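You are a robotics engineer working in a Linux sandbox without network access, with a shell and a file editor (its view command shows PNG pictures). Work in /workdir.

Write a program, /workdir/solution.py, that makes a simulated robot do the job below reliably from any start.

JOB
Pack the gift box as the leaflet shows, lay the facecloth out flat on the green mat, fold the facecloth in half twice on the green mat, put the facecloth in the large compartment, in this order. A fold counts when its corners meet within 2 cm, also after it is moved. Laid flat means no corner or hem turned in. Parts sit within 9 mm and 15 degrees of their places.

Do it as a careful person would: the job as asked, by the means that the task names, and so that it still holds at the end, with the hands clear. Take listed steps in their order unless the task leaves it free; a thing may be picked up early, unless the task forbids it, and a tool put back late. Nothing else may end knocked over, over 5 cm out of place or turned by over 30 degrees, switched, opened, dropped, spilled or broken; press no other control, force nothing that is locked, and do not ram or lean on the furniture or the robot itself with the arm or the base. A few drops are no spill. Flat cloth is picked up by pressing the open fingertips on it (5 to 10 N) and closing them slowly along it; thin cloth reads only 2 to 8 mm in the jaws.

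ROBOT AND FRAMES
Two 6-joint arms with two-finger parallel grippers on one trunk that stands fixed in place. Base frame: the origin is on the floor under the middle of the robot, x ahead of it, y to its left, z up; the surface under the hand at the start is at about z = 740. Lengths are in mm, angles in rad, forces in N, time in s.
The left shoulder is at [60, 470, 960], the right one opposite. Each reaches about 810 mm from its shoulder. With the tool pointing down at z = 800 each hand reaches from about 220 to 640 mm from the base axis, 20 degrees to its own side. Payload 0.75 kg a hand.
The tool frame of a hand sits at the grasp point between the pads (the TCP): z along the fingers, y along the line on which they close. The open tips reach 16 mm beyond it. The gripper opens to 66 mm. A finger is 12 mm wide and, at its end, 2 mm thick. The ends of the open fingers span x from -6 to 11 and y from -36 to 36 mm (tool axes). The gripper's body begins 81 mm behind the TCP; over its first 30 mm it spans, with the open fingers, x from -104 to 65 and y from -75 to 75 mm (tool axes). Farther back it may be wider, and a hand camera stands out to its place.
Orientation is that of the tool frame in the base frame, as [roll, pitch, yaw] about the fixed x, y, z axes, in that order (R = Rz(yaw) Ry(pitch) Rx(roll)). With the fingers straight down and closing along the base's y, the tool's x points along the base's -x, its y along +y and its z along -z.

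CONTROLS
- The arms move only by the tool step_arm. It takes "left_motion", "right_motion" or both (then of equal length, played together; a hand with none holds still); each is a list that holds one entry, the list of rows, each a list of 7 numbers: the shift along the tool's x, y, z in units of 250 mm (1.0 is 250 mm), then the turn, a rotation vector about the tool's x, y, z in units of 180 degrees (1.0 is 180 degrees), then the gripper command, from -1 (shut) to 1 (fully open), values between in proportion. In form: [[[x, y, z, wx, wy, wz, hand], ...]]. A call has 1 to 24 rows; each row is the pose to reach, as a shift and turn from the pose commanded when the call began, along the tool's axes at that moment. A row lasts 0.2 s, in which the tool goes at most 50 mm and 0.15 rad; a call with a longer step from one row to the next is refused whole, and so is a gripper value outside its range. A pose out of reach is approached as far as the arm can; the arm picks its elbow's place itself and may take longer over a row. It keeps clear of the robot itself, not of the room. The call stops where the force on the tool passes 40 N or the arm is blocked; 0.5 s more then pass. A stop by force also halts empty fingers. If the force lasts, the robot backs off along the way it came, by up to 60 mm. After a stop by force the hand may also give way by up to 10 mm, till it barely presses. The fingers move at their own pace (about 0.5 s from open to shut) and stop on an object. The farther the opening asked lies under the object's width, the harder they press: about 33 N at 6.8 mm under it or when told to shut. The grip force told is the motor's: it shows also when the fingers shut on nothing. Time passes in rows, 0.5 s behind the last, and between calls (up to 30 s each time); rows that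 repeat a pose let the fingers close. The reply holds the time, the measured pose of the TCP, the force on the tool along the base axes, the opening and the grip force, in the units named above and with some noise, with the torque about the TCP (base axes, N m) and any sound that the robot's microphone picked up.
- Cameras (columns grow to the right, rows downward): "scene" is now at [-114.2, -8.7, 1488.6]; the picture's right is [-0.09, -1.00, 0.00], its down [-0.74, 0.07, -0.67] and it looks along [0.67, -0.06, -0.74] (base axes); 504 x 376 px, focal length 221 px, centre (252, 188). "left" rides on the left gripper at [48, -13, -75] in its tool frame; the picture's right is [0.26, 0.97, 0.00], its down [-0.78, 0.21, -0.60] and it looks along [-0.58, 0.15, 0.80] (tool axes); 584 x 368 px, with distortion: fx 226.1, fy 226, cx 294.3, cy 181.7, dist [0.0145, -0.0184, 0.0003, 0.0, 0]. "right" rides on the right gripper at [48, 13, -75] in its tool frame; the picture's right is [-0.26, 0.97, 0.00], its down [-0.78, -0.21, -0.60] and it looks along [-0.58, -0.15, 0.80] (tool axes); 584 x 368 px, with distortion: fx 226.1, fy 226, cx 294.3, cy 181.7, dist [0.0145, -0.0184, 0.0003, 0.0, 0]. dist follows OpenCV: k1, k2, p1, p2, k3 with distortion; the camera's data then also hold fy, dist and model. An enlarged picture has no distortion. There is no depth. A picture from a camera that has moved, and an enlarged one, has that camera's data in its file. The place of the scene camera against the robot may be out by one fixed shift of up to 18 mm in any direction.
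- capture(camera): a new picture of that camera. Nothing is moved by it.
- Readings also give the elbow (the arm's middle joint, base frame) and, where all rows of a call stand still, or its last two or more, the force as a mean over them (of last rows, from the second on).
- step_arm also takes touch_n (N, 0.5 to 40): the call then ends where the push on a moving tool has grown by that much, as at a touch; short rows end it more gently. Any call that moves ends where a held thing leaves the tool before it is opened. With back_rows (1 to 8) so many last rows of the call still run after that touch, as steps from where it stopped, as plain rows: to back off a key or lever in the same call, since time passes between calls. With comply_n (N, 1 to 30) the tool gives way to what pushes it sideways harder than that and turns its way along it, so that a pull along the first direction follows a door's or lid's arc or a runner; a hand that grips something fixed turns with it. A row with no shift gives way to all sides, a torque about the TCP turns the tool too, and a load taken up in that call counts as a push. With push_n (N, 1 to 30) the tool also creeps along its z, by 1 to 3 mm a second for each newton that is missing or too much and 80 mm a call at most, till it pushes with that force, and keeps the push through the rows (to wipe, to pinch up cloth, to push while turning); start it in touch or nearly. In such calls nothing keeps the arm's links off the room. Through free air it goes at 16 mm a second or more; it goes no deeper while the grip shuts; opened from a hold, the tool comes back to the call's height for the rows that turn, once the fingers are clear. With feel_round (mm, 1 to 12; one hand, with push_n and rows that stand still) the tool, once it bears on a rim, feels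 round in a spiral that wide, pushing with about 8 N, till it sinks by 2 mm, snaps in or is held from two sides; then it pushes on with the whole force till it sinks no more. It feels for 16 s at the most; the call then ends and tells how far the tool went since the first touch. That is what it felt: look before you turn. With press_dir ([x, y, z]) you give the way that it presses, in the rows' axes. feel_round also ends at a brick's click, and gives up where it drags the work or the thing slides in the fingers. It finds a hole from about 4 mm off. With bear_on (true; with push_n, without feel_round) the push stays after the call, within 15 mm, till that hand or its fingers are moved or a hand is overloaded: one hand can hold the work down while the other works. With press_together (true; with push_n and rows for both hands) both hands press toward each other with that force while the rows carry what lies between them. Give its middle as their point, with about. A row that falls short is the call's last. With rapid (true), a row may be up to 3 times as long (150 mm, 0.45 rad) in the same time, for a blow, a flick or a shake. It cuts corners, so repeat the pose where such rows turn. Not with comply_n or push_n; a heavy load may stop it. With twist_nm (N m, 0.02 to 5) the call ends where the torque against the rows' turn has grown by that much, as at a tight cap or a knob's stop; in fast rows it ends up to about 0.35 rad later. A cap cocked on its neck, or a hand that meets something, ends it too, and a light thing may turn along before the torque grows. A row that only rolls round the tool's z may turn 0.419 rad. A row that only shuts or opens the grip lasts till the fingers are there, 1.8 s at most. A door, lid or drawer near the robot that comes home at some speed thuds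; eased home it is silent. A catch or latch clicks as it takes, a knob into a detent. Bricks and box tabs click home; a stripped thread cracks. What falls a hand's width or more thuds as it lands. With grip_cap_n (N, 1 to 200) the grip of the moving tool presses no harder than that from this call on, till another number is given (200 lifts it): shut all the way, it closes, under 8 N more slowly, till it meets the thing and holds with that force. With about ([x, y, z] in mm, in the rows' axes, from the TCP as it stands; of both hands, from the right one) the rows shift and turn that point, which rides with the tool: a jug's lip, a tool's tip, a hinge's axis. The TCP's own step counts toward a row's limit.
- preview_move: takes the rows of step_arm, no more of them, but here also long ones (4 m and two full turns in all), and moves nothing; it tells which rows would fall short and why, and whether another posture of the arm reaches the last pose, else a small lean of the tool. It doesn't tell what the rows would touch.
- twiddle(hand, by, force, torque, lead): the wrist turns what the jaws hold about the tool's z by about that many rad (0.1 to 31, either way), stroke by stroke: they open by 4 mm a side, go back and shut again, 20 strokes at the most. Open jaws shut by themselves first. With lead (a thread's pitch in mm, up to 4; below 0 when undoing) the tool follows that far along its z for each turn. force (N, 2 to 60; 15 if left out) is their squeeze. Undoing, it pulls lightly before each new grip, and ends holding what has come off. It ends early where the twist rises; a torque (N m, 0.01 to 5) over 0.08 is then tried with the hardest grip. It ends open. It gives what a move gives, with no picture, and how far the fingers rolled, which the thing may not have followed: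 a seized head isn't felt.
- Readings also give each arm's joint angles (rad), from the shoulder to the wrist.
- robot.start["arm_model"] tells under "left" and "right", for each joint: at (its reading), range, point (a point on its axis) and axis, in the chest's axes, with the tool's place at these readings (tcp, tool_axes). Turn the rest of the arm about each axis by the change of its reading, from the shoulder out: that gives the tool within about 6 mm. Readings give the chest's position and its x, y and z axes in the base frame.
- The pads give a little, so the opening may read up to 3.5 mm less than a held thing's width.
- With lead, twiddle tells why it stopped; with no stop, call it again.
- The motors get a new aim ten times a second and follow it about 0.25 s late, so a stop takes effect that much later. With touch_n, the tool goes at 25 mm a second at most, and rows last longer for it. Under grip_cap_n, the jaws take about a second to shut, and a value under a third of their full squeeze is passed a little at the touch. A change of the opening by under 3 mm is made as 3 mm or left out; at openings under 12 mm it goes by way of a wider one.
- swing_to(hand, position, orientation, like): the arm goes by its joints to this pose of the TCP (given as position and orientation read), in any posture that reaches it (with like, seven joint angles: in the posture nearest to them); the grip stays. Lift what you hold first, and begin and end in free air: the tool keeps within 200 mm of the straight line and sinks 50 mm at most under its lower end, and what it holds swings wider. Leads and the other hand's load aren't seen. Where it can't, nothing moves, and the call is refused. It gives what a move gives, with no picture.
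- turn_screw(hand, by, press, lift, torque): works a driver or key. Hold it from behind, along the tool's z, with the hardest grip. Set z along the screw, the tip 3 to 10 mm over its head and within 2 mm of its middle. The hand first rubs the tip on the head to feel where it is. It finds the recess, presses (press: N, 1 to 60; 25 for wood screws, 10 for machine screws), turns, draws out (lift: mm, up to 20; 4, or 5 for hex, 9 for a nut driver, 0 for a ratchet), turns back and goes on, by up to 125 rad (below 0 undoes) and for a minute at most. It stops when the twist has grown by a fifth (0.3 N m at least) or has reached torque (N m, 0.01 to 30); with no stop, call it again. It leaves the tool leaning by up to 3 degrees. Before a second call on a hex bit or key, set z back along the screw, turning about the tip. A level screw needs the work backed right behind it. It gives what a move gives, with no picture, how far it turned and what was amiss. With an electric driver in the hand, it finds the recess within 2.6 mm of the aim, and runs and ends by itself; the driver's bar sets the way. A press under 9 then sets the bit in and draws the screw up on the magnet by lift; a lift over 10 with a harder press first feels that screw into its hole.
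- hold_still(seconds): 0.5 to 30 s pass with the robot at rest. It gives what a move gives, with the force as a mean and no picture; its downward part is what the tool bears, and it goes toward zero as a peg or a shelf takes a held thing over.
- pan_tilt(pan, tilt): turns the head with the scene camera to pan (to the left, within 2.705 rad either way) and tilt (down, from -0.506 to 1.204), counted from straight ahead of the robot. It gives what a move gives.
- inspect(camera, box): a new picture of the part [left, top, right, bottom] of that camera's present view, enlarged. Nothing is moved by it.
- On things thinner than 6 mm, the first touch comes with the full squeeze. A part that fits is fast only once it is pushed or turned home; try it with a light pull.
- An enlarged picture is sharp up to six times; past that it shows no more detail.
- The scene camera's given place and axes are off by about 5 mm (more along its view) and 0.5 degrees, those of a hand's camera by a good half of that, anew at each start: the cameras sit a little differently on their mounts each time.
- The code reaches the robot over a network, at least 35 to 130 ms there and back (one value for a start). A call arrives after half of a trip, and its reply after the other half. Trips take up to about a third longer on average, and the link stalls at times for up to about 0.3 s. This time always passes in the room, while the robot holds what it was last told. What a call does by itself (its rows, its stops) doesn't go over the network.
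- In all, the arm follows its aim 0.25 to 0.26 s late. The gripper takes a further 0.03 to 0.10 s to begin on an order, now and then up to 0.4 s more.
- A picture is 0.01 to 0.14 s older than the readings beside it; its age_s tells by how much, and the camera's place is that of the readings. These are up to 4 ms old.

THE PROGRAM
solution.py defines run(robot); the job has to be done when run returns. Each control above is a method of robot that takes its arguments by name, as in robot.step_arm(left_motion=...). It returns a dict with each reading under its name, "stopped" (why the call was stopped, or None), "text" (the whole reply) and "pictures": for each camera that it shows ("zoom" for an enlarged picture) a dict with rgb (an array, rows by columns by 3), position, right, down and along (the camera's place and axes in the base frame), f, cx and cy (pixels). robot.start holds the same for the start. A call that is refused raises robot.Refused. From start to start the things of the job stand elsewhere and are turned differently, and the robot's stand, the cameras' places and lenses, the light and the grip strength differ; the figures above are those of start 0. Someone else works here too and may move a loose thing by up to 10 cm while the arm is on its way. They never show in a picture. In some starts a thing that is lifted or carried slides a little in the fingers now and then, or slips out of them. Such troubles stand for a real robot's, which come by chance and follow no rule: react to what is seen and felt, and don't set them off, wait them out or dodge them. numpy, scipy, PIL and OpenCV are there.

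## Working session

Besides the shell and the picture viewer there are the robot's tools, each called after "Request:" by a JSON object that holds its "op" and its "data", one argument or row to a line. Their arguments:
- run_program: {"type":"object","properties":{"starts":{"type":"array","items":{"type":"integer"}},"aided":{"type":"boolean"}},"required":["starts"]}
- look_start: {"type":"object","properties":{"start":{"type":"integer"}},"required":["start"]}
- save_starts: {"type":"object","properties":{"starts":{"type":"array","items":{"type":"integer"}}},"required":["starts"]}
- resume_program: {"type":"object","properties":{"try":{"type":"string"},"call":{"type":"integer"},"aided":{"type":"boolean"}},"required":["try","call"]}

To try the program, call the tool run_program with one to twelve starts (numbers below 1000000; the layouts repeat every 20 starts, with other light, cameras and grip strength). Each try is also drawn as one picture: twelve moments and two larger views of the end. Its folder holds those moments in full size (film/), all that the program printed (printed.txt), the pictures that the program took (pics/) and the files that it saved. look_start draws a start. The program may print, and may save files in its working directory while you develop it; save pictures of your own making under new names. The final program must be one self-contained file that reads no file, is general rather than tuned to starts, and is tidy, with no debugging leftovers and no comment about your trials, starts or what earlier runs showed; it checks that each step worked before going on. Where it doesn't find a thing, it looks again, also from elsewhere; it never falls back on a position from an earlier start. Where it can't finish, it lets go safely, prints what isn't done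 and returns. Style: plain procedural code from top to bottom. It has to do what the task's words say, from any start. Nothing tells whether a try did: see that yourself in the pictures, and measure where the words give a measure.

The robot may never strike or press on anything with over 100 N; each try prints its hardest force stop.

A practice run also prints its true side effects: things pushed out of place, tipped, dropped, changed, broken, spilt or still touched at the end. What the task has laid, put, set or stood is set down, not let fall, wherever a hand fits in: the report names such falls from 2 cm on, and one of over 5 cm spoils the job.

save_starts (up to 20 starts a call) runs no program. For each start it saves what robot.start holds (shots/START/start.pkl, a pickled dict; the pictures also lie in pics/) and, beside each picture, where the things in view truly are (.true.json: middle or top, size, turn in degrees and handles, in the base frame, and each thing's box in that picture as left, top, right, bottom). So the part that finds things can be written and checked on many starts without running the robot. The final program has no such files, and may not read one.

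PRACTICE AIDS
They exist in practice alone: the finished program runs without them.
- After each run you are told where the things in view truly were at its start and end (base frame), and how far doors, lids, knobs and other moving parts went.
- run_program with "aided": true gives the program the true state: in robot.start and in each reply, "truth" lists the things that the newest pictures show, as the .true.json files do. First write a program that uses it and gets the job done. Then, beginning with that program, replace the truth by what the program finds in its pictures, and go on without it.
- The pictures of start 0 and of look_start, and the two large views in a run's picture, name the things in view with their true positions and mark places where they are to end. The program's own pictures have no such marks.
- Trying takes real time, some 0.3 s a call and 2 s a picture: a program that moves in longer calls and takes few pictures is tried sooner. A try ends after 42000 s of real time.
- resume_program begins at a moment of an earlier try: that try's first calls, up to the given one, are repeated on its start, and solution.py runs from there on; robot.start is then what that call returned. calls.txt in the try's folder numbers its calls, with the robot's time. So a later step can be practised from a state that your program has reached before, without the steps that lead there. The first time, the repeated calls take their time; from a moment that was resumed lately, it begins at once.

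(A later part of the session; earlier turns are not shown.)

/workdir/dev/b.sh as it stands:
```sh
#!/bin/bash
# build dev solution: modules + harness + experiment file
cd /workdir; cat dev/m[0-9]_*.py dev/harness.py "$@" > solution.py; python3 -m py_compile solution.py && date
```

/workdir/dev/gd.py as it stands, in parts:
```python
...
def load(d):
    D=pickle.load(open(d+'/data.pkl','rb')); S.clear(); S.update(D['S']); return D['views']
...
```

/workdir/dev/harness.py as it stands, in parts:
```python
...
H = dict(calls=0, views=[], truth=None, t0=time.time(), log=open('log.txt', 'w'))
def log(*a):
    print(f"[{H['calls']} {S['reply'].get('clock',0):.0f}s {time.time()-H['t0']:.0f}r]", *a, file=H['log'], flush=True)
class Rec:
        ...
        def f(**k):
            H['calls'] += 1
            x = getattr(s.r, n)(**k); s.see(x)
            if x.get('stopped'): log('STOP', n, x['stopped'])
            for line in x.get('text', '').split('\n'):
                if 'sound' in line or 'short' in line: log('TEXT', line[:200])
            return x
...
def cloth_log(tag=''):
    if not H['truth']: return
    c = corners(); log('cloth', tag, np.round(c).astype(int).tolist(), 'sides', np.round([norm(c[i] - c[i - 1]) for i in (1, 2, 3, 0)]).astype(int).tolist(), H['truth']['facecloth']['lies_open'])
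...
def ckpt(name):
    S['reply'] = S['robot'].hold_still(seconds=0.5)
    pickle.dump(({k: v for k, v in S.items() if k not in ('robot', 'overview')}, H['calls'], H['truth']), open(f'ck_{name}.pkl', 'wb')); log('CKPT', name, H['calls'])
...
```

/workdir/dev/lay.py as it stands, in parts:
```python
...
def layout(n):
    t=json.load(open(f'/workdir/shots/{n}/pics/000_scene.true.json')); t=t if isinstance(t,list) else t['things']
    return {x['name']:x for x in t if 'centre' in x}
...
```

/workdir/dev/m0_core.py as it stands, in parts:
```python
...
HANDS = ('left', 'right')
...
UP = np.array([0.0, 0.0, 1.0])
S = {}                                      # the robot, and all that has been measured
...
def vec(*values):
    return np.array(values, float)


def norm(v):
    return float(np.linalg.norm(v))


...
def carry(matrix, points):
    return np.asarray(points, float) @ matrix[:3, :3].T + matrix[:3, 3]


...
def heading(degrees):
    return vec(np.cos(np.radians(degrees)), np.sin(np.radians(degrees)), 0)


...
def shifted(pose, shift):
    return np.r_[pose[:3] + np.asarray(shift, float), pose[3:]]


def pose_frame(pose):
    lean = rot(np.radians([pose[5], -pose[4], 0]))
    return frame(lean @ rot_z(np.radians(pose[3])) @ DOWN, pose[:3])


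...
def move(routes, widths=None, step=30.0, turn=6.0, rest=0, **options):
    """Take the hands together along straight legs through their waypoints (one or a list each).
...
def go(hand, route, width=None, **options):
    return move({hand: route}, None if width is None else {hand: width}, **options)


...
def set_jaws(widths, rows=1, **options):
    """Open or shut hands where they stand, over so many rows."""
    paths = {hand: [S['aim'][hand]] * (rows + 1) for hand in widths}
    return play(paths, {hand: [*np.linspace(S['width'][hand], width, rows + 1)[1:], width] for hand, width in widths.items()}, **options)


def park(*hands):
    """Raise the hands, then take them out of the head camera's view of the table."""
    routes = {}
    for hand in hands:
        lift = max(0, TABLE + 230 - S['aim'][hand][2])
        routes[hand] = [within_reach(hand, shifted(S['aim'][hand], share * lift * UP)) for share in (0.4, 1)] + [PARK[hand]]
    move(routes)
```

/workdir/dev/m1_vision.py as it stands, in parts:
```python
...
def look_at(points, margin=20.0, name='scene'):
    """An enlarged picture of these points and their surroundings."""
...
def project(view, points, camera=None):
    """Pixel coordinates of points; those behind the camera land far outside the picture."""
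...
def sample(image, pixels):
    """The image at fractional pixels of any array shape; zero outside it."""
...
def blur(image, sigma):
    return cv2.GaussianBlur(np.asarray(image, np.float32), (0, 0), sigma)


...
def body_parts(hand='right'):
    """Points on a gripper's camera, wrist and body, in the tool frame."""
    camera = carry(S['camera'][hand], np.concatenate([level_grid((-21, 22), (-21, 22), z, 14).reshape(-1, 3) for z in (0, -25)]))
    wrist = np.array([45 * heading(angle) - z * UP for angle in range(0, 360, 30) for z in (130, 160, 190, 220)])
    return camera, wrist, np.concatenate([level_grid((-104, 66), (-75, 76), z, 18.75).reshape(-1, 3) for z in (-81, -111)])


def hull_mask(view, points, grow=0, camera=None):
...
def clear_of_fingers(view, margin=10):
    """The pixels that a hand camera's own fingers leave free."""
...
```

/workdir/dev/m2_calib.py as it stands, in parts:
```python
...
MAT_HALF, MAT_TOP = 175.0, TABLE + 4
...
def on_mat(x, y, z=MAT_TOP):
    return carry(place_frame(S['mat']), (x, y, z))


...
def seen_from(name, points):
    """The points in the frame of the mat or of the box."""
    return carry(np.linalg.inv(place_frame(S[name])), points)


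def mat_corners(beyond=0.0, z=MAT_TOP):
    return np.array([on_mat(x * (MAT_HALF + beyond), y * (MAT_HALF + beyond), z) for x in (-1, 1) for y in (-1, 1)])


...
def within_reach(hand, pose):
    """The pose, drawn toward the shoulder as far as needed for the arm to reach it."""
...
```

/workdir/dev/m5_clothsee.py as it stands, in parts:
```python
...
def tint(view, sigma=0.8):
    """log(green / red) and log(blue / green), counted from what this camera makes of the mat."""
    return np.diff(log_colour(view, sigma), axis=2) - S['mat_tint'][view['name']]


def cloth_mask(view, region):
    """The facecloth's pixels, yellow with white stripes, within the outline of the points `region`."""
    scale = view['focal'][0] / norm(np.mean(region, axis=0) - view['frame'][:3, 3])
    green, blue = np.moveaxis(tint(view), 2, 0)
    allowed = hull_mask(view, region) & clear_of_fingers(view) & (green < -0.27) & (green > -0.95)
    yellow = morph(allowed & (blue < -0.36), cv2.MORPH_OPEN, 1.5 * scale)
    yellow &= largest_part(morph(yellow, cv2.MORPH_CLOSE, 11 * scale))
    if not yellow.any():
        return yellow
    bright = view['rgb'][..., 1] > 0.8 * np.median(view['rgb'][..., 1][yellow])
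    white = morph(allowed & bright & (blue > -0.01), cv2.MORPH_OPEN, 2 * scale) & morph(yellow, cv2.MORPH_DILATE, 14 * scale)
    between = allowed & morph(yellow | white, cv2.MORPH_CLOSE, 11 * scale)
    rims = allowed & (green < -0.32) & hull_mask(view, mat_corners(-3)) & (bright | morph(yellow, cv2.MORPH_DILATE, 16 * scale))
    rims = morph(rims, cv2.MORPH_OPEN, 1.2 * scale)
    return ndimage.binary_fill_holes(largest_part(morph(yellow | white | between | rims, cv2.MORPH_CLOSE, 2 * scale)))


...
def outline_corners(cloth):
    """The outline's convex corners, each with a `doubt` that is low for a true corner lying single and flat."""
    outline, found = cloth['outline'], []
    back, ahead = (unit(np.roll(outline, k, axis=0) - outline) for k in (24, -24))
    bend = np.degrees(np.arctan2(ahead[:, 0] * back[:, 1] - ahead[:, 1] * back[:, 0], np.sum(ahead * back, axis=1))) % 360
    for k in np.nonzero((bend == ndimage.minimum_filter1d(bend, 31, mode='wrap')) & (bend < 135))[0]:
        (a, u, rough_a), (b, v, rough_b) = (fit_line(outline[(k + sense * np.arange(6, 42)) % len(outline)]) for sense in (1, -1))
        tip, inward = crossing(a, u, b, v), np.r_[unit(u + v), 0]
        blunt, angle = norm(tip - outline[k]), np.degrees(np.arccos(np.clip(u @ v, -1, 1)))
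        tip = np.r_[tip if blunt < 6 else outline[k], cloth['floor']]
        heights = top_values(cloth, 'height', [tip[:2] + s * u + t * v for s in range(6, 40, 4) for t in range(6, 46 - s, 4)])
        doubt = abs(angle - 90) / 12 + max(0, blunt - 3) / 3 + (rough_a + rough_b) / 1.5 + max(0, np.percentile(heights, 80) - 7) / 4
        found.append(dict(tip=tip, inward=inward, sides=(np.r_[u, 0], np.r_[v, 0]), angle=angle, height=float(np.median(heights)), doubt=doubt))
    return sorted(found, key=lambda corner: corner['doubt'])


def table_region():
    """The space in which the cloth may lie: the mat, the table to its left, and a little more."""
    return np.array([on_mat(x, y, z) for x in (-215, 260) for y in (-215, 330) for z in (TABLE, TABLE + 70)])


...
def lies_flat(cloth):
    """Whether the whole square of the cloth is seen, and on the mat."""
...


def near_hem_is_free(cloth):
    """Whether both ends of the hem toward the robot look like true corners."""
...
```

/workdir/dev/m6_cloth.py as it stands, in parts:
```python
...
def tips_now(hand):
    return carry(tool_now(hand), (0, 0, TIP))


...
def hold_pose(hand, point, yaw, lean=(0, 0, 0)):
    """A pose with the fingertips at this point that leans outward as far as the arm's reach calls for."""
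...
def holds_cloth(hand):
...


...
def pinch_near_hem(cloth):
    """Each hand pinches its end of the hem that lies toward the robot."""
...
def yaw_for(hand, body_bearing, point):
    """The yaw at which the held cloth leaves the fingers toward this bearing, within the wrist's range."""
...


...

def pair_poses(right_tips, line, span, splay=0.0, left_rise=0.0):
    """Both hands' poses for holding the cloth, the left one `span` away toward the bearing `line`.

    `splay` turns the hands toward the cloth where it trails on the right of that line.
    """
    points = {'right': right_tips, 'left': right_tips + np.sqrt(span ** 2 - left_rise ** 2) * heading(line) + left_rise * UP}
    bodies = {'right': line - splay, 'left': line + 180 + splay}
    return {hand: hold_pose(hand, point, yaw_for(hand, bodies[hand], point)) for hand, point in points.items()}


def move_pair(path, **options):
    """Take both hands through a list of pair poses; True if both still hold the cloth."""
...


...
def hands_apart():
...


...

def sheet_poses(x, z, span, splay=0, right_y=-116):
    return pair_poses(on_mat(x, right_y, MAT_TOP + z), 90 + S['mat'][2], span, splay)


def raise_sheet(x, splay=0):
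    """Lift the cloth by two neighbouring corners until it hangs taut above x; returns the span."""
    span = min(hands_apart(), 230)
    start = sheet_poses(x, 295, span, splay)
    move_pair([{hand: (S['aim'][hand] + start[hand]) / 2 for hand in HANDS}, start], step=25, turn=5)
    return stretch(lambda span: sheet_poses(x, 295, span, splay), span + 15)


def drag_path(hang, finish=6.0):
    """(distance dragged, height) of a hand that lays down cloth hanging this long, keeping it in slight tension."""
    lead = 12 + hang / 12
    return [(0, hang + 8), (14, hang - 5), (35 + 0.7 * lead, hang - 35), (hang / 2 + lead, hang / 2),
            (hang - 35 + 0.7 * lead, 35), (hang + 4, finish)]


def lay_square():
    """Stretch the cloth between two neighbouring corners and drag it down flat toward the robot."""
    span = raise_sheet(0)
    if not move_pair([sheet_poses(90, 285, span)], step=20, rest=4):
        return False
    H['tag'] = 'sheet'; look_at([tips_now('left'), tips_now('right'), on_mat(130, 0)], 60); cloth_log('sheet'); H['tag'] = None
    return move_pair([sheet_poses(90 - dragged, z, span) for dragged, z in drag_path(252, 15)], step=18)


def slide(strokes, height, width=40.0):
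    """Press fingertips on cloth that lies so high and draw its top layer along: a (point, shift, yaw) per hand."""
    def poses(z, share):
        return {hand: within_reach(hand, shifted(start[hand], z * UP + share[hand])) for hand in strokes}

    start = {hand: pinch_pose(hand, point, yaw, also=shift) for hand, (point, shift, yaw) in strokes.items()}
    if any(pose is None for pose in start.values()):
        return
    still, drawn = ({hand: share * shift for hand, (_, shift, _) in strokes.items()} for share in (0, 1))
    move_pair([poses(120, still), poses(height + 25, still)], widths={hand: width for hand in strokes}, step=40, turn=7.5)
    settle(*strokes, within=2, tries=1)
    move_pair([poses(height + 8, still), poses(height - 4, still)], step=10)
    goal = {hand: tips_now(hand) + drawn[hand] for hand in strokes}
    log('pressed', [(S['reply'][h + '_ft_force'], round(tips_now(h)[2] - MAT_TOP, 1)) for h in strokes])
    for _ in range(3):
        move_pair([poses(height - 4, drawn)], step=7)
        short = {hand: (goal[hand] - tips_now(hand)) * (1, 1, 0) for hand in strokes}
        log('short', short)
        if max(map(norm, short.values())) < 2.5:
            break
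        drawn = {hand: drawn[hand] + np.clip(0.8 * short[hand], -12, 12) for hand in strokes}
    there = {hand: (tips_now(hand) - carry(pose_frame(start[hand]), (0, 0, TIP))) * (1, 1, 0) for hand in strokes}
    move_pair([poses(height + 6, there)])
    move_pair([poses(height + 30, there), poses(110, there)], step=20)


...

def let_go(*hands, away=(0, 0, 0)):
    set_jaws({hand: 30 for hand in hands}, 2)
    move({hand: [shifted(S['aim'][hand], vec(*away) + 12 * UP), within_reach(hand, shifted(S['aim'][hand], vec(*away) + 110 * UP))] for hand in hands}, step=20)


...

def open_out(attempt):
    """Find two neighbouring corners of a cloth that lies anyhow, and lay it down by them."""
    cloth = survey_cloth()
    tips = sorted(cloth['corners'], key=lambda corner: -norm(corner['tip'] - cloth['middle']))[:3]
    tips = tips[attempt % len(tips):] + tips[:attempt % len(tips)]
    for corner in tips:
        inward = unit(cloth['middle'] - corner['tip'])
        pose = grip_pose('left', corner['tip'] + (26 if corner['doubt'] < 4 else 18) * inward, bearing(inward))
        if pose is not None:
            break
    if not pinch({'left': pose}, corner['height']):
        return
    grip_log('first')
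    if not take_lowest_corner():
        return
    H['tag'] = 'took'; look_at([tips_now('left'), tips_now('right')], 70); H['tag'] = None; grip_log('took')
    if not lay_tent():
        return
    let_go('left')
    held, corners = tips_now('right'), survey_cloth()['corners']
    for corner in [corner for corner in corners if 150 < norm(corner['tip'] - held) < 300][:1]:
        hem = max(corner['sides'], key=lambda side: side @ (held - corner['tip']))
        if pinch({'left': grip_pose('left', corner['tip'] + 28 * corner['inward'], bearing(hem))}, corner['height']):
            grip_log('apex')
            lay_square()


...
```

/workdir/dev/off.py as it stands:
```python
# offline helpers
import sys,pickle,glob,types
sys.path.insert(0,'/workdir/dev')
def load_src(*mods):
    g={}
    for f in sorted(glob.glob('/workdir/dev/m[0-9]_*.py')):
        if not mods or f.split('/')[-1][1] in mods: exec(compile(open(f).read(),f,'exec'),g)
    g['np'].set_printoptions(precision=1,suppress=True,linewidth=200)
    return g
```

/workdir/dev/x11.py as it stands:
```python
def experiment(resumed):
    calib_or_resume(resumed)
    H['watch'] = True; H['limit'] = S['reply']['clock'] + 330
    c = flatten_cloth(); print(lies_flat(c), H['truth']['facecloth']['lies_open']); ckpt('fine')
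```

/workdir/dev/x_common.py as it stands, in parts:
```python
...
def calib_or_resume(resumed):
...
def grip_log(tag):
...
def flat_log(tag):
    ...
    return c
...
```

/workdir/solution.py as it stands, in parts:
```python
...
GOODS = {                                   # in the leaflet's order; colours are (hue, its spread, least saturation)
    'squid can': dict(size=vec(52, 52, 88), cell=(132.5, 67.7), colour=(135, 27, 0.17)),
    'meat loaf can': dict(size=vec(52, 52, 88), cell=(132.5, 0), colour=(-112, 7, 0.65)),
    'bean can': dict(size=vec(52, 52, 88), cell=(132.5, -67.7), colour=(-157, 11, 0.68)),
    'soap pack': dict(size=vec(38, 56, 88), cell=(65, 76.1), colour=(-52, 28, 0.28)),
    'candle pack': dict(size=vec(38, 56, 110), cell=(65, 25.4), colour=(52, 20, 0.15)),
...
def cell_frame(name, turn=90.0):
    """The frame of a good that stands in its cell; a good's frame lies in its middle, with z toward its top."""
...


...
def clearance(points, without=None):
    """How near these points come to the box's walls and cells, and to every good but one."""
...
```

```bash
cd /workdir; rm -f v/a.png && python3 dev/sheet.py 029 'flat|took|tent|sheet|laid' 200 10 && for s in 2 3 4 6; do echo == $s; grep -v "\] cloth \|\] mat \|\] tip\|weak\| mid \| now \|short\|pressed\|TEXT\|gauge\|calib\|File\|\^" runs/029_start$s/log.txt | cut -d']' -f2- | cut -c1-150; done
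```

```text
(2000, 1192)
== 2
 CKPT cal 39
 flat area 0.265 hems [147.9 137.8 106.9 218. ] bulge 33 flat False open 0.22
 survey area 0.22 [([540, 181], 9.4, 36), ([411, 201], 11.4, 45), ([544, 72], 11.5, 34), ([347, 83], 13.2, 37), ([455, 73], 20.7, 62)]
 pinch 3 [(3.0, 26.7, 11.7, 1.5)]
 first {'left': (3.0, 26.9, [148, 151, 191, 24])}
 took {'left': (2.9, 27.1, [233, 354, 217, 24]), 'right': (2.7, 27.1, [124, 30, 144, 321])}
 stretch 415.510064840502 391.5658454100581
 survey area 0.41 [([439, 228], 2.9, 12), ([607, 329], 3.4, 12), ([643, 295], 7.6, 18), ([505, 8], 23.5, 78)]
 pinch 3 [(3.8, 27.0, 12.7, 5.5)]
 apex {'left': (3.7, 26.7, [35, 243, 18, 182]), 'right': (2.7, 26.8, [201, 27, 235, 342])}
 stretch 267.82387164193165 249.44582865826004
 laid area 0.955 hems [387.1 263.2 202.3 347. ] bulge 54 flat False open 0.79
 flat area 0.921 hems [272.7 286.8 184.4 293.4] bulge 31 flat False open 0.83
 pinch 3 [(4.6, 16.6, 0.7, 4.3), (4.0, 27.1, 7.4, 4.5)]
 near {'left': (4.0, 26.4, [264, 242, 16, 245]), 'right': (4.6, 16.2, [168, 21, 246, 351])}
 stretch 263 250.71037749632976
 laid area 1.157 hems [475.1 323.  284.6 317.1] bulge 73 flat False open 0.92
 flat area 1.110 hems [380.4 285.1 278.1 333.1] bulge 75 flat False open 0.92
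 survey area 1.00 [([607, 273], 0.4, 5), ([324, 284], 0.7, 5), ([567, -5], 1.0, 5), ([305, 15], 1.5, 5)]
 pinch 3 [(0.0, 21.7, 0.4, 5.4)]
 pinch 6 [(4.0, 27.0, 4.5, 4.9)]
 first {'left': (3.8, 27.2, [242, 22, 258, 373])}
 took {'left': (3.4, 27.0, [247, 24, 253, 383]), 'right': (4.6, 6.7, [148, 360, 155, 29])}
 stretch 412.78239718505563 390.0042756173535
 survey area 0.46 [([419, 231], 1.5, 10), ([664, 330], 10.9, 28), ([503, 3], 21.8, 70)]
 pinch 3 [(3.8, 10.6, 8.5, 6.8)]
 apex {'left': (3.5, 9.4, [19, 252, 35, 241]), 'right': (4.6, 6.8, [236, 372, 231, 26])}
 stretch 250.07342145595348 242.64603025042985
 laid area 1.153 hems [381.9 282.1 282.2 319.6] bulge 74 flat False open 0.96
 flat area 1.117 hems [381.6 283.5 278.9 343.5] bulge 79 flat False open 0.94
 CKPT fine 223
 end
== 3
 CKPT cal 39
 flat area 0.272 hems [156.1 130.6 109.7 231. ] bulge 35 flat False open 0.23
 survey area 0.24 [([578, 32], 8.2, 24), ([553, 144], 12.1, 39), ([363, 37], 12.3, 25), ([403, 17], 13.2, 30), ([437, 162], 14.3, 48)]
 pinch 3 [(4.0, 32.8, 5.9, 3.8)]
 first {'left': (3.9, 33.1, [158, 157, 198, 19])}
 took {'left': (3.9, 33.0, [245, 370, 242, 17]), 'right': (2.4, 33.4, [178, 39, 216, 334])}
 stretch 412.57065187894847 389.4441755922649
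 survey area 0.34 [([453, 200], 4.4, 18), ([556, 305], 5.9, 13), ([630, 257], 6.4, 24), ([515, -21], 24.8, 81)]
 pinch 3 [(3.2, 33.2, 11.5, 5.9)]
 apex {'left': (3.0, 32.8, [37, 233, 12, 141]), 'right': (2.4, 33.2, [187, 37, 215, 320])}
 stretch 237.66102393252376 227.15447790910235
 laid area 1.094 hems [474.4 365.  263.7 259.9] bulge 73 flat False open 0.89
 flat area 1.064 hems [370.8 288.4 269.4 290.8] bulge 67 flat False open 0.92
 survey area 0.99 [([629, 216], 0.6, 6), ([346, 254], 0.9, 8), ([294, -11], 1.1, 6), ([528, -48], 6.1, 19)]
 pinch 3 [(4.0, 5.2, 6.3, 3.8)]
 first {'left': (2.4, 33.1, [200, 28, 251, 379])}
 laid area 0.736 hems [290.6 277.4 275.5 155.1] bulge 53 flat False open 0.66
 flat area 0.758 hems [275.8 337.7 110.3 375.4] bulge 53 flat False open 0.66
 pinch 3 [(0.0, 25.5, 1.5, -2.7), (0.0, 26.0, 3.4, -2.9)]
 pinch 6 [(0.0, 25.0, 3.2, -3.1), (0.0, 23.0, 6.4, -2.9)]
 pinch 9 [(0.0, 25.6, 13.4, -3.0), (0.0, 25.6, 16.7, 3.7)]
 laid area 0.751 hems [240.  338.1 124.9 354.9] bulge 56 flat False open 0.66
 flat area 0.745 hems [242.2 348.  114.5 366. ] bulge 59 flat False open 0.65
 survey area 0.69 [([621, 164], 0.3, 5), ([297, -10], 0.9, 5), ([475, -62], 0.9, 6), ([329, 158], 0.9, 6), ([410, -41], 11.3, 18)]
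 pinch 3 [(0.0, 23.7, 8.1, 4.3)]
 pinch 6 [(3.5, 33.0, 10.7, 3.6)]
 first {'left': (3.3, 32.9, [169, 28, 158, 342])}
 laid area 0.363 hems [257.3 237.5  80.3 249.9] bulge 51 flat False open 0.32
 flat area 0.363 hems [263.8 237.3  79.6 258.9] bulge 50 flat False open 0.32
 survey area 0.31 [([510, 102], 0.8, 6), ([279, -26], 5.5, 12), ([266, 87], 6.2, 25), ([501, 34], 8.2, 13), ([262, 31], 8.2, 4)]
 pinch 3 [(4.3, 32.8, 11.5, 4.7)]
 first {'left': (4.2, 32.7, [187, 240, 222, 62])}
 took {'left': (4.1, 33.0, [157, 302, 243, 63]), 'right': (3.5, 5.9, [166, 33, 54, 238])}
 stretch 364.62118259206426 356.23793527432707
 survey area 0.41 [([421, 203], 0.3, 5), ([632, 253], 7.8, 22), ([576, 348], 14.2, 3), ([508, -9], 22.6, 74)]
 pinch 3 [(4.7, 33.0, 10.2, 4.3)]
 apex {'left': (4.3, 33.2, [61, 238, 18, 202]), 'right': (3.5, 6.3, [219, 28, 233, 367])}
 stretch 248.5690549572866 236.5367347227944
 laid area 1.094 hems [377.8 285.  281.2 323.3] bulge 71 flat False open 0.96
 flat area 1.035 hems [266.1 282.8 272.8 288.9] bulge 18 flat False open 0.94
 CKPT fine 276
 end
== 4
 CKPT cal 39
 flat area 0.277 hems [153.  157.8  64.4 226.5] bulge 37 flat False open 0.23
 survey area 0.24 [([397, 28], 7.0, 19), ([589, 138], 9.9, 28), ([400, 158], 10.9, 42)]
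 pinch 3 [(4.3, 21.4, 10.4, 5.1)]
 first {'left': (4.1, 20.9, [151, 153, 189, 26])}
 took {'left': (3.6, 20.5, [249, 368, 240, 27]), 'right': (2.8, 21.3, [130, 35, 102, 320])}
 stretch 408.8804260702779 386.53349286623774
 survey area 0.36 [([390, 274], 2.2, 11), ([489, 383], 2.6, 9), ([558, 332], 7.3, 22), ([459, 28], 6741.3, 86)]
 pinch 3 [(4.1, 20.1, 6.9, 5.3)]
 apex {'left': (4.1, 21.3, [44, 241, 17, 144]), 'right': (2.7, 20.7, [190, 31, 228, 335])}
 stretch 262.7221911044536 245.03229947848098
 laid area 1.097 hems [430.8 321.3 280.8 236.8] bulge 65 flat False open 0.94
 flat area 1.044 hems [381.1 289.  277.6 256.4] bulge 67 flat False open 0.9
 survey area 0.97 [([558, 297], 0.5, 5), ([270, 333], 0.6, 5), ([222, 67], 0.8, 3), ([442, 32], 5.5, 18)]
 pinch 3 [(0.0, 2.9, 10.2, 4.4)]
 pinch 6 [(2.2, 20.9, 2.7, 6.0)]
 first {'left': (2.2, 20.9, [232, 383, 260, 21])}
 laid area 0.805 hems [281.5 210.2 241.9 223. ] bulge 30 flat False open 0.74
 flat area 0.805 hems [281.1 210.  241.9 223.1] bulge 31 flat False open 0.74
 pinch 3 [(4.1, 20.4, 0.1, 6.3), (7.1, 17.6, 16.8, 3.4)]
 near {'left': (4.1, 21.3, [205, 254, 21, 192]), 'right': (4.1, 21.1, [151, 23, 261, 344])}
 stretch 263 249.78012335752453
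 laid area 1.044 hems [430.1 306.  283.  313.7] bulge 79 flat False open 0.9
 flat area 1.098 hems [388.8 285.  280.3 341.1] bulge 82 flat False open 0.96
 survey area 1.04 [([541, 341], 0.3, 5), ([535, 58], 0.5, 6), ([257, 340], 1.4, 4), ([246, 71], 1.9, 5)]
 pinch 3 [(6.6, 14.1, 33.6, 2.9)]
 first {'left': (3.1, 6.7, [371, 252, 28, 263])}
 took {'left': (2.9, 6.4, [367, 246, 29, 250]), 'right': (4.3, 21.4, [33, 125, 325, 116])}
 stretch 409.43873764127284 390.005667374913
 survey area 0.47 [([605, 368], 8.6, 15), ([448, 48], 20.5, 67)]
 Traceback (most recent call last):
['facecloth']['lies_open']); ckpt('fine')
    put_down()
[hand][3]) for point in stops], step=20)
    raise RuntimeError(f'the {hand} hand cannot reach {np.round(point)}')


 end
== 6
 CKPT cal 39
 flat area 0.283 hems [151.1 139.3  88.4 245.4] bulge 37 flat False open 0.24
 survey area 0.25 [([371, 126], 8.4, 19), ([558, 158], 9.4, 27), ([329, 158], 9.7, 19), ([513, 257], 11.0, 29), ([411, 275], 14.6, 49)]
 pinch 3 [(3.5, 33.0, 13.7, 5.4)]
 first {'left': (3.5, 32.7, [147, 154, 188, 18])}
 took {'left': (3.2, 33.2, [251, 372, 239, 18]), 'right': (2.4, 32.9, [147, 25, 175, 332])}
 stretch 402.02997336102794 384.8026245246566
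 survey area 0.44 [([375, 276], 0.4, 6), ([586, 355], 10.5, 28), ([530, 348], 14.2, 34), ([454, 38], 26.0, 69)]
 pinch 3 [(7.3, 22.3, 17.1, 4.2)]
 apex {'left': (3.8, 33.0, [47, 255, 12, 239]), 'right': (2.4, 32.7, [209, 22, 248, 372])}
 stretch 281 261.64968702398136
 laid area 0.957 hems [340.8 309.3 288.9 226.8] bulge 45 flat False open 0.85
 flat area 1.016 hems [272.1 289.  283.5 259.8] bulge 17 flat False open 0.94
 pinch 3 [(4.3, 11.6, 1.2, 4.6), (4.1, 33.6, 12.2, 4.5)]
 near {'left': (4.1, 33.1, [353, 243, 19, 246]), 'right': (4.3, 11.2, [240, 27, 243, 349])}
 stretch 257.09023428722094 249.8993686002406
 laid area 1.144 hems [445.7 301.1 290.1 319. ] bulge 78 flat False open 0.99
 flat area 1.101 hems [380.4 288.8 285.5 338.2] bulge 82 flat False open 0.96
 survey area 1.03 [([538, 327], 0.4, 5), ([536, 41], 0.7, 6), ([255, 321], 1.0, 6), ([249, 56], 1.7, 6)]
 pinch 3 [(1.6, 2.9, 8.8, 5.2)]
 first {'left': (0.8, 0.1, [266, 41, 248, 371])}
 laid area 1.125 hems [479.3 325.3 288.2 330.5] bulge 85 flat False open 0.95
 flat area 1.085 hems [381.  287.9 287.1 332.4] bulge 82 flat False open 0.95
 survey area 1.01 [([542, 326], 0.3, 5), ([258, 320], 0.8, 5), ([533, 39], 1.1, 7), ([251, 50], 3.1, 5)]
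 pinch 3 [(4.1, 33.4, 27.6, 3.7)]
 first {'left': (3.8, 33.1, [365, 253, 27, 260])}
 took {'left': (3.5, 33.0, [374, 252, 25, 252]), 'right': (4.9, 6.8, [25, 128, 358, 121])}
 stretch 406.53392077325077 386.5312135848694
 survey area 0.44 [([606, 388], 8.6, 13), ([450, 42], 22.0, 49)]
 Traceback (most recent call last):
['facecloth']['lies_open']); ckpt('fine')
    put_down()
[hand][3]) for point in stops], step=20)
    raise RuntimeError(f'the {hand} hand cannot reach {np.round(point)}')


 end
```

View /workdir/v/a.png

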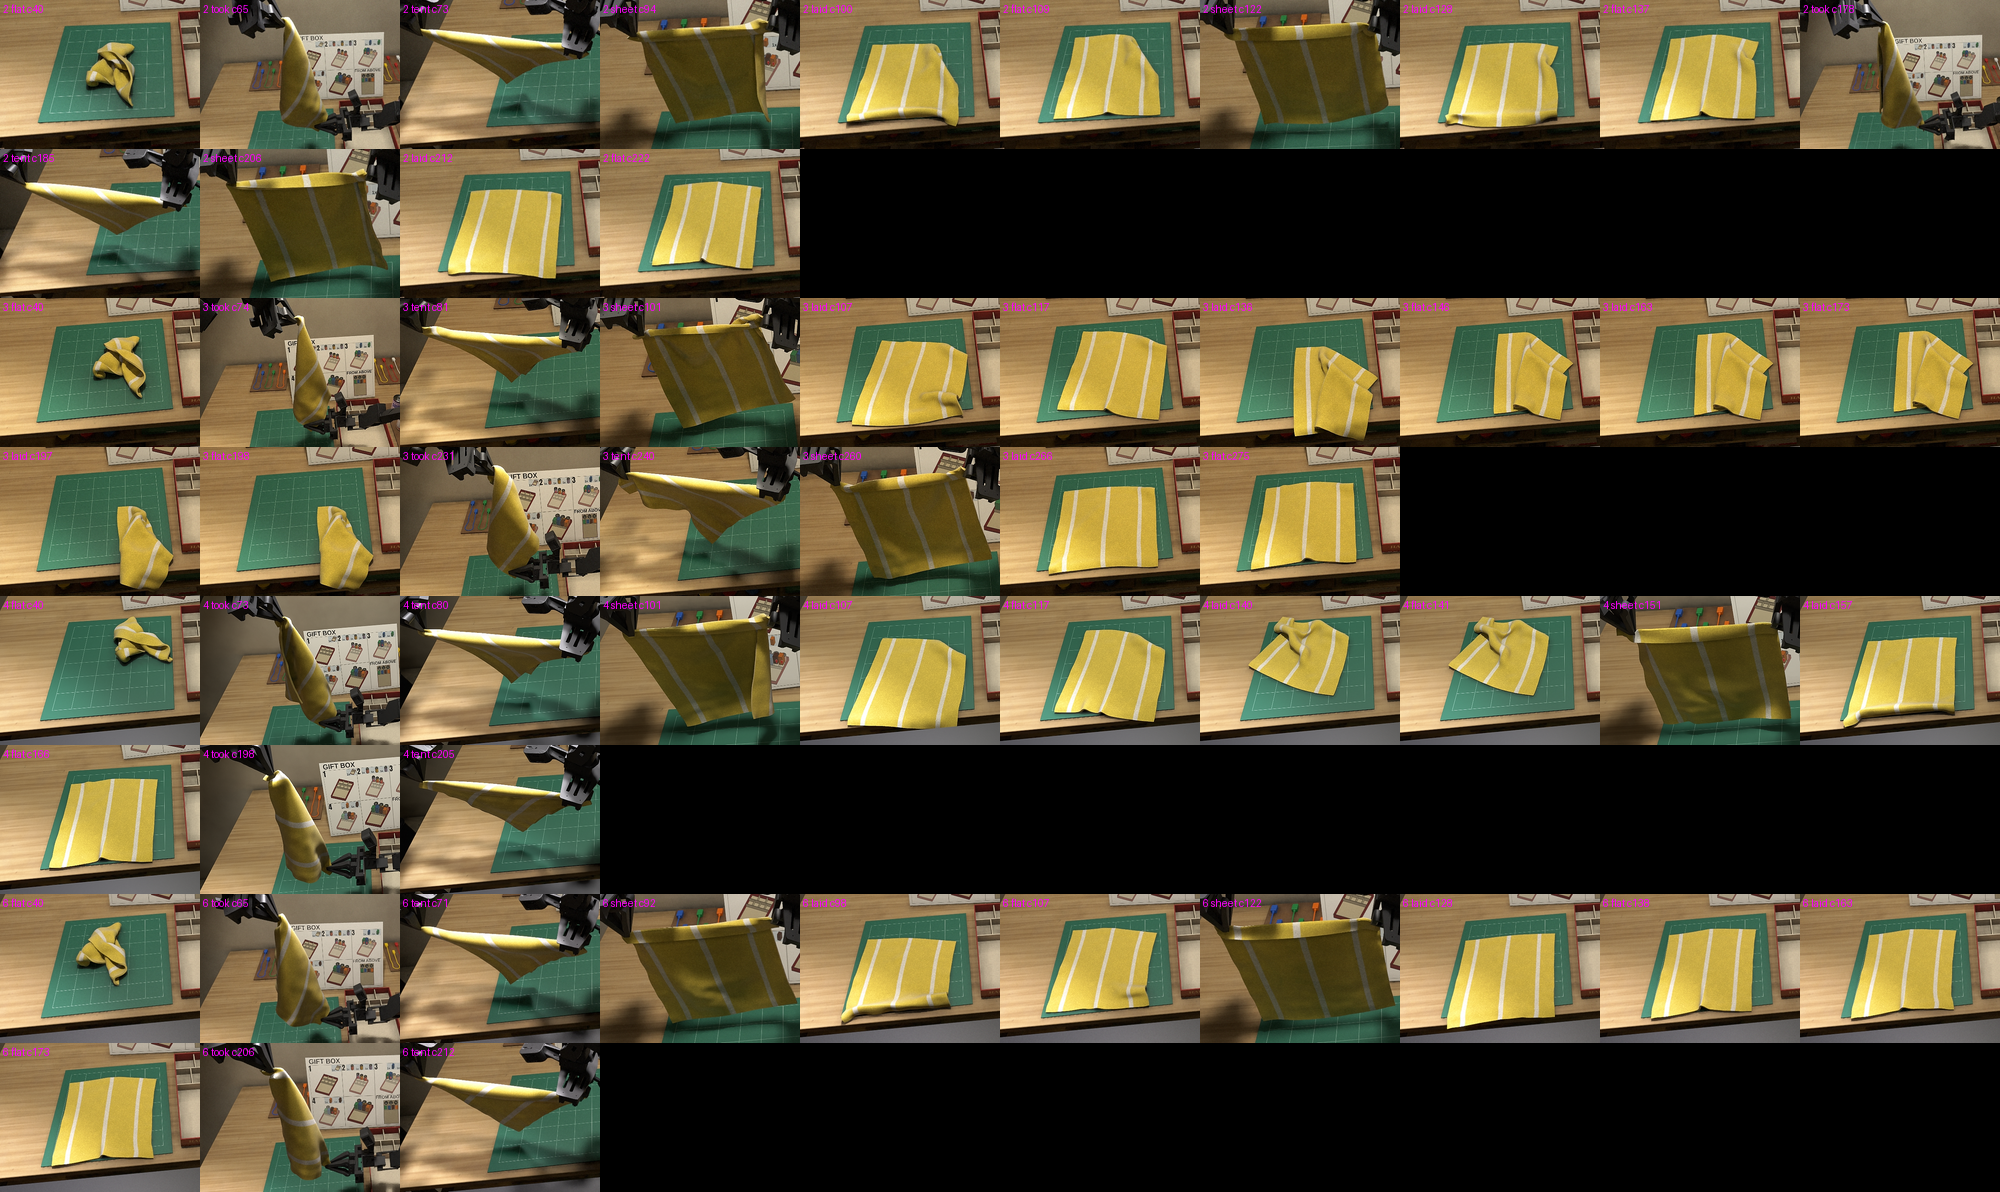

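```bash
cd /workdir; tail -1 runs/029_start3/log.txt
rm -f v/a.png; cat > dev/t27.py <<'EOF'
from gd import *
ims=[]
for st,calls in ((2,(128,212)),(4,(157,)),(6,(128,)),(3,(186,))):
    V=load('/workdir/runs/029_start%d'%st)
    for c in calls:
        v=[v for v in V if v['call']==c][0]; view=v['view']; S['mat']=v['mat']
        m=cloth_mask(view,np.r_[mat_corners(60), mat_corners(60, MAT_TOP + 30)]); im=view['rgb'][...,::-1].copy()
        cv2.drawContours(im,cv2.findContours(m.astype(np.uint8),0,1)[0],-1,(255,0,255),1); ims.append(cv2.resize(im,(500,375)))
        t=tint(view); P=lambda x,y,z=MAT_TOP: sample(t,project(view,on_mat(x,y,z)))
        print(st,c,view['rgb'].shape,'cloth',P(0,-60).round(2).tolist(),'wood',P(0,230).round(2).tolist(),'edge',P(-200,-200,730).round(2).tolist(),P(-205,-200,730).round(2).tolist(),P(-195,-200,740).round(2).tolist())
for st in (4,6):
    V=load('/workdir/runs/029_start%d'%st); v=[v for v in V if v['tag']=='sv'][-2]; view=v['view']; S['mat']=v['mat']
    m=cloth_mask(view,table_region()); im=view['rgb'][...,::-1].copy()
    cv2.drawContours(im,cv2.findContours(m.astype(np.uint8),0,1)[0],-1,(255,0,255),1); ims.append(cv2.resize(im,(500,375)))
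ims+=[ims[0]*0]*((-len(ims))%4); cv2.imwrite('/workdir/v/a.png',np.vstack([np.hstack(ims[k:k+4]) for k in range(0,len(ims),4)]))
EOF
cd dev; python3 t27.py
```

```text
[276 488s 1334r] end
2 128 (376, 504, 3) cloth [-0.6700000166893005, -0.6399999856948853] wood [-0.699999988079071, -0.14000000059604645] edge [-0.25, -0.41999998688697815] [-0.20000000298023224, -0.15000000596046448] [-0.8700000047683716, -0.49000000953674316]
2 212 (376, 504, 3) cloth [-0.6700000166893005, -0.6499999761581421] wood [-0.699999988079071, -0.12999999523162842] edge [-0.33000001311302185, -0.3400000035762787] [-0.2800000011920929, -0.20999999344348907] [-0.800000011920929, -0.4300000071525574]
4 157 (376, 504, 3) cloth [-0.6600000262260437, -0.6600000262260437] wood [-0.7200000286102295, -0.1599999964237213] edge [-0.800000011920929, -0.38999998569488525] [-0.7799999713897705, -0.4099999964237213] [-0.8199999928474426, -0.23999999463558197]
6 128 (376, 504, 3) cloth [-0.6600000262260437, -0.6600000262260437] wood [-0.7099999785423279, -0.1599999964237213] edge [-0.8299999833106995, -0.4000000059604645] [-0.8299999833106995, -0.3499999940395355] [-0.7200000286102295, -0.11999999731779099]Traceback (most recent call last):
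  File "/workdir/dev/t27.py", line 6, in <module>
    v=[v for v in V if v['call']==c][0]; view=v['view']; S['mat']=v['mat']
      ~~~~~~~~~~~~~~~~~~~~~~~~~~~~~~^^^
IndexError: list index out of range
```

View /workdir/v/a.png

```text
The path /workdir/v/a.png does not exist. Please provide a valid path.
```

```bash
cd /workdir/dev && sed -i 's/(3,(186,))/(3,(136,))/; s/^        print(st,c.*$//' t27.py && python3 t27.py
```

```text
(no output)
```

View /workdir/v/a.png

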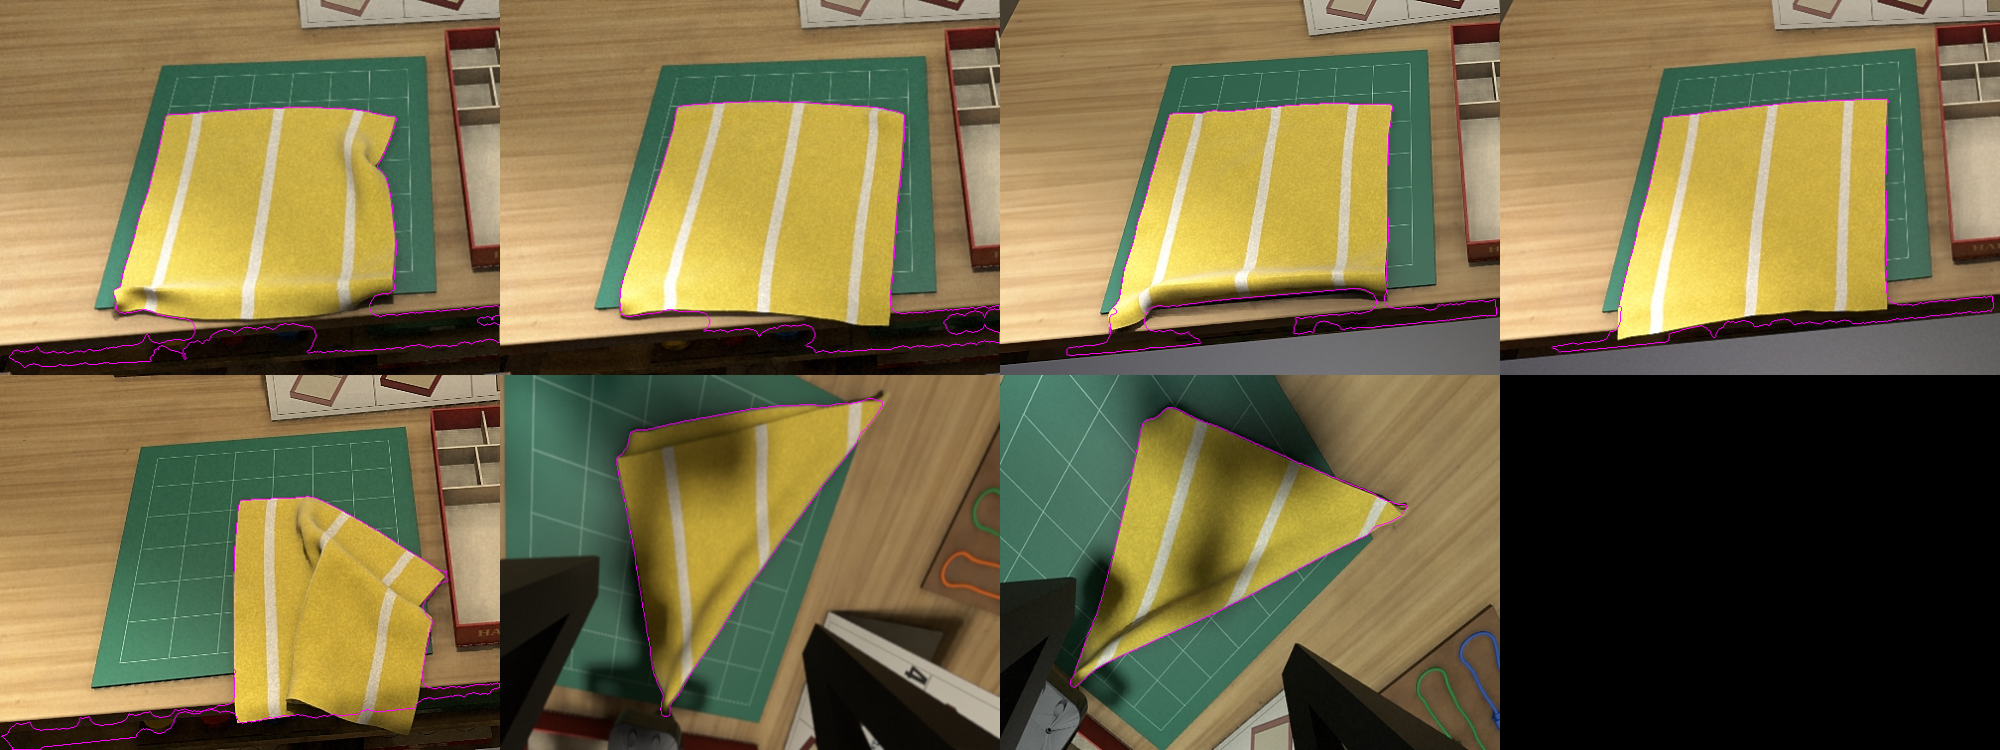

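```bash
cd /workdir && python3 - <<'EOF'
p='/workdir/dev/m5_clothsee.py'; s=open(p).read()
s=s.replace('''    allowed = hull_mask(view, region) & clear_of_fingers(view) & (green < -0.27) & (green > -0.95)
    yellow =''','''    on, level = hull_mask(view, mat_corners(-3)), blur(view['rgb'][..., 1], 0.8)
    allowed = hull_mask(view, region) & clear_of_fingers(view) & (green < -0.27) & (green > -0.95)
    allowed &= on | (level > 0.3 * np.percentile(level[allowed], 90)) if allowed.any() else False
    yellow =''')
s=s.replace("& hull_mask(view, mat_corners(-3)) & (bright","& on & (bright")
s=s.replace("& (bend < 135))","& (bend < 148))")
open(p,'w').write(s)
p='/workdir/dev/m6_cloth.py'; s=open(p).read()
s=s.replace("def pair_poses(right_tips, line, span, splay=0.0, left_rise=0.0):","def pair_poses(right_tips, line, span, splay=0.0, left_rise=0.0, lean=0.0):")
s=s.replace("hold_pose(hand, point, yaw_for(hand, bodies[hand], point)) for hand","hold_pose(hand, point, yaw_for(hand, bodies[hand], point), lean * heading(line - 90)) for hand")
s=s.replace('''def sheet_poses(x, z, span, splay=0, right_y=-116):
    return pair_poses(on_mat(x, right_y, MAT_TOP + z), 90 + S['mat'][2], span, splay)
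''','''def sheet_poses(x, z, span, lean=0):
    return pair_poses(on_mat(x, -122, MAT_TOP + z), 90 + S['mat'][2], span, lean=lean)
''')
s=s.replace("def raise_sheet(x, splay=0):","def raise_sheet(x):").replace("sheet_poses(x, 295, span, splay)","sheet_poses(x, 295, span)")
i,j=s.index("def drag_path("),s.index("def slide(")
s=s[:i]+'''def lay_square():
    """Stretch the cloth between two neighbouring corners and drag it down flat toward the robot."""
    lean, back, x0 = H.get('variant', (35, 0, 120))
    span = raise_sheet(0)
    if not move_pair([sheet_poses(x0, 285, span)], step=20, rest=4):
        return False
    H['tag'] = 'sheet'; look_at([tips_now('left'), tips_now('right'), on_mat(130, 0)], 60); cloth_log('sheet'); H['tag'] = None
    path = [(0, 260, 0), (14, 247, 0), (58, 217, 0), (159, 126, 0.4), (240 + back, 35, 1), (256 - back / 2, 15, 1)]
    if not move_pair([sheet_poses(x0 - dragged, z, span, -lean * share) for dragged, z, share in path], step=18):
        return False
    H['tag'] = 'down'; look_at([tips_now('left'), tips_now('right')], 60); cloth_log('down'); H['tag'] = None
    log('lay', lean, back, x0, seen_from('mat', tips_now('right')), seen_from('mat', tips_now('left')), S['aim']['right'][3:], S['aim']['left'][3:])
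    let_go(*HANDS)
    return True


'''+s[j:]
i,j=s.index("def let_go("),s.index("def open_out(")
s=s[:i]+'''def let_go(*hands):
    """Open the hands, draw them back along their fingers, and raise them."""
    set_jaws({hand: 30 for hand in hands}, 2)
    back = {hand: shifted(S['aim'][hand], -28 * pose_frame(S['aim'][hand])[:3, 2]) for hand in hands}
    move({hand: [back[hand], within_reach(hand, shifted(back[hand], 90 * UP))] for hand in hands}, step=20)


def put_down():
    """Lower whatever the hands still hold onto the mat, let go of it, and take them away."""
    shut = [hand for hand in HANDS if S['width'][hand] < 5]
    holding = [hand for hand in shut if holds_cloth(hand)]
    if len(holding) == 2 and S['aim']['left'][2] > MAT_TOP + 70:
        move_pair([sheet_poses(x, z, min(hands_apart(), 240)) for x, z in ((80, 250), (-110, 15))], step=20)
    elif len(holding) == 1 and S['aim'][holding[0]][2] > MAT_TOP + 45:
        hand, height = holding[0], S['aim'][holding[0]][2] - MAT_TOP
        park(HANDS[hand == 'left'])
        stops = [(-20, -50, height), (-100, -100, 12)] if hand == 'right' else [(20, -20, height), (-90, 110, 12)]
        go(hand, [hold_pose(hand, on_mat(x, y, MAT_TOP + min(z, 340)), S['aim'][hand][3]) for x, y, z in stops[height < 120:]], step=20)
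    if shut:
        let_go(*shut)
    park(*HANDS)


'''+s[j:]
open(p,'w').write(s)
EOF
cat > dev/x12.py <<'EOF'
def experiment(resumed):
    calib_or_resume(resumed)
    H['watch'] = True
    VAR = [(50, 0, 120), (0, 0, 120), (35, 0, 120), (35, 20, 120)]
    k = int(S['mat'][0] + S['mat'][1]) % 4
    open_out(0); put_down(); cloth = flat_log('laid'); out = []
    for n in range(5):
        H['variant'] = VAR[(k + n) % 4]
        if not near_hem_is_free(cloth): open_out(0)
        elif pinch_near_hem(cloth): grip_log('near'); lay_square()
        put_down(); cloth = flat_log('laid'); out.append((H['variant'][:2], H['truth']['facecloth']['lies_open']))
        if lies_flat(cloth): ckpt('fine%d' % n)
        if S['reply']['clock'] > 480: break
    print(out)
EOF
cd dev; python3 t27.py; cat > t28.py <<'EOF'
from gd import *
from lay import layout
load('/workdir/runs/028_start5')
S['errors']={h:np.zeros(17) for h in HANDS}; S['skin']={h:np.concatenate(body_parts(h)) for h in HANDS}
def pair(f):
    try: P=f()
    except RuntimeError as e: return '  X'
    return '/'.join('%d'%norm(p[4:]) for p in P.values())+':%d'%min(clearance(carry(pose_frame(p),S['skin'][h])) for h,p in P.items())
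for n in (0,2,3,5,7,12,16,18):
    L=layout(n); m,b=L['green mat'],L['gift box']; S['mat']=vec(*m['centre'][:2],m['yaw']+90); S['box']=vec(*b['centre'][:2],b['yaw']+90)
    S['goods']={k:cell_frame(k) for k in GOODS}; S['body']={'right':0,'left':0}
    print('%2d'%n,*[pair(lambda:sheet_poses(x,z,245,l)) for x,z,l in((120,285,0),(135,285,0),(62,217,0),(-39,126,-20),(-120,35,-50),(-136,15,-50),(-136,15,-35))])
EOF
python3 t28.py; cd ..; dev/b.sh dev/x_common.py dev/x12.py
```

```text
 0 37/9:203 39/13:198 19/0:178 16/20:110 44/50:22 45/50:20 35/35:35
 2 49/17:175 53/21:163 33/0:153 18/20:96 43/50:1 43/50:0 30/35:15
 3 53/17:162 57/21:153 35/0:148 18/20:97 41/50:7 41/50:2 29/35:16
 5 59/0:170 61/3:164 41/0:149 28/20:93 52/50:12 53/50:8 36/35:26
 7 53/19:164 57/21:154 35/0:149 19/20:96 42/50:3 43/50:0 30/35:15
12 57/1:160 61/5:150 39/0:146 25/20:93 46/50:1 46/50:0 32/35:10
16 37/7:214 39/9:207 19/0:186 16/20:115 45/50:43 46/50:39 34/35:55
18 57/0:157 61/1:150 39/0:142 24/20:94 44/50:1 45/50:0 31/35:12
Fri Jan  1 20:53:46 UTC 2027
```

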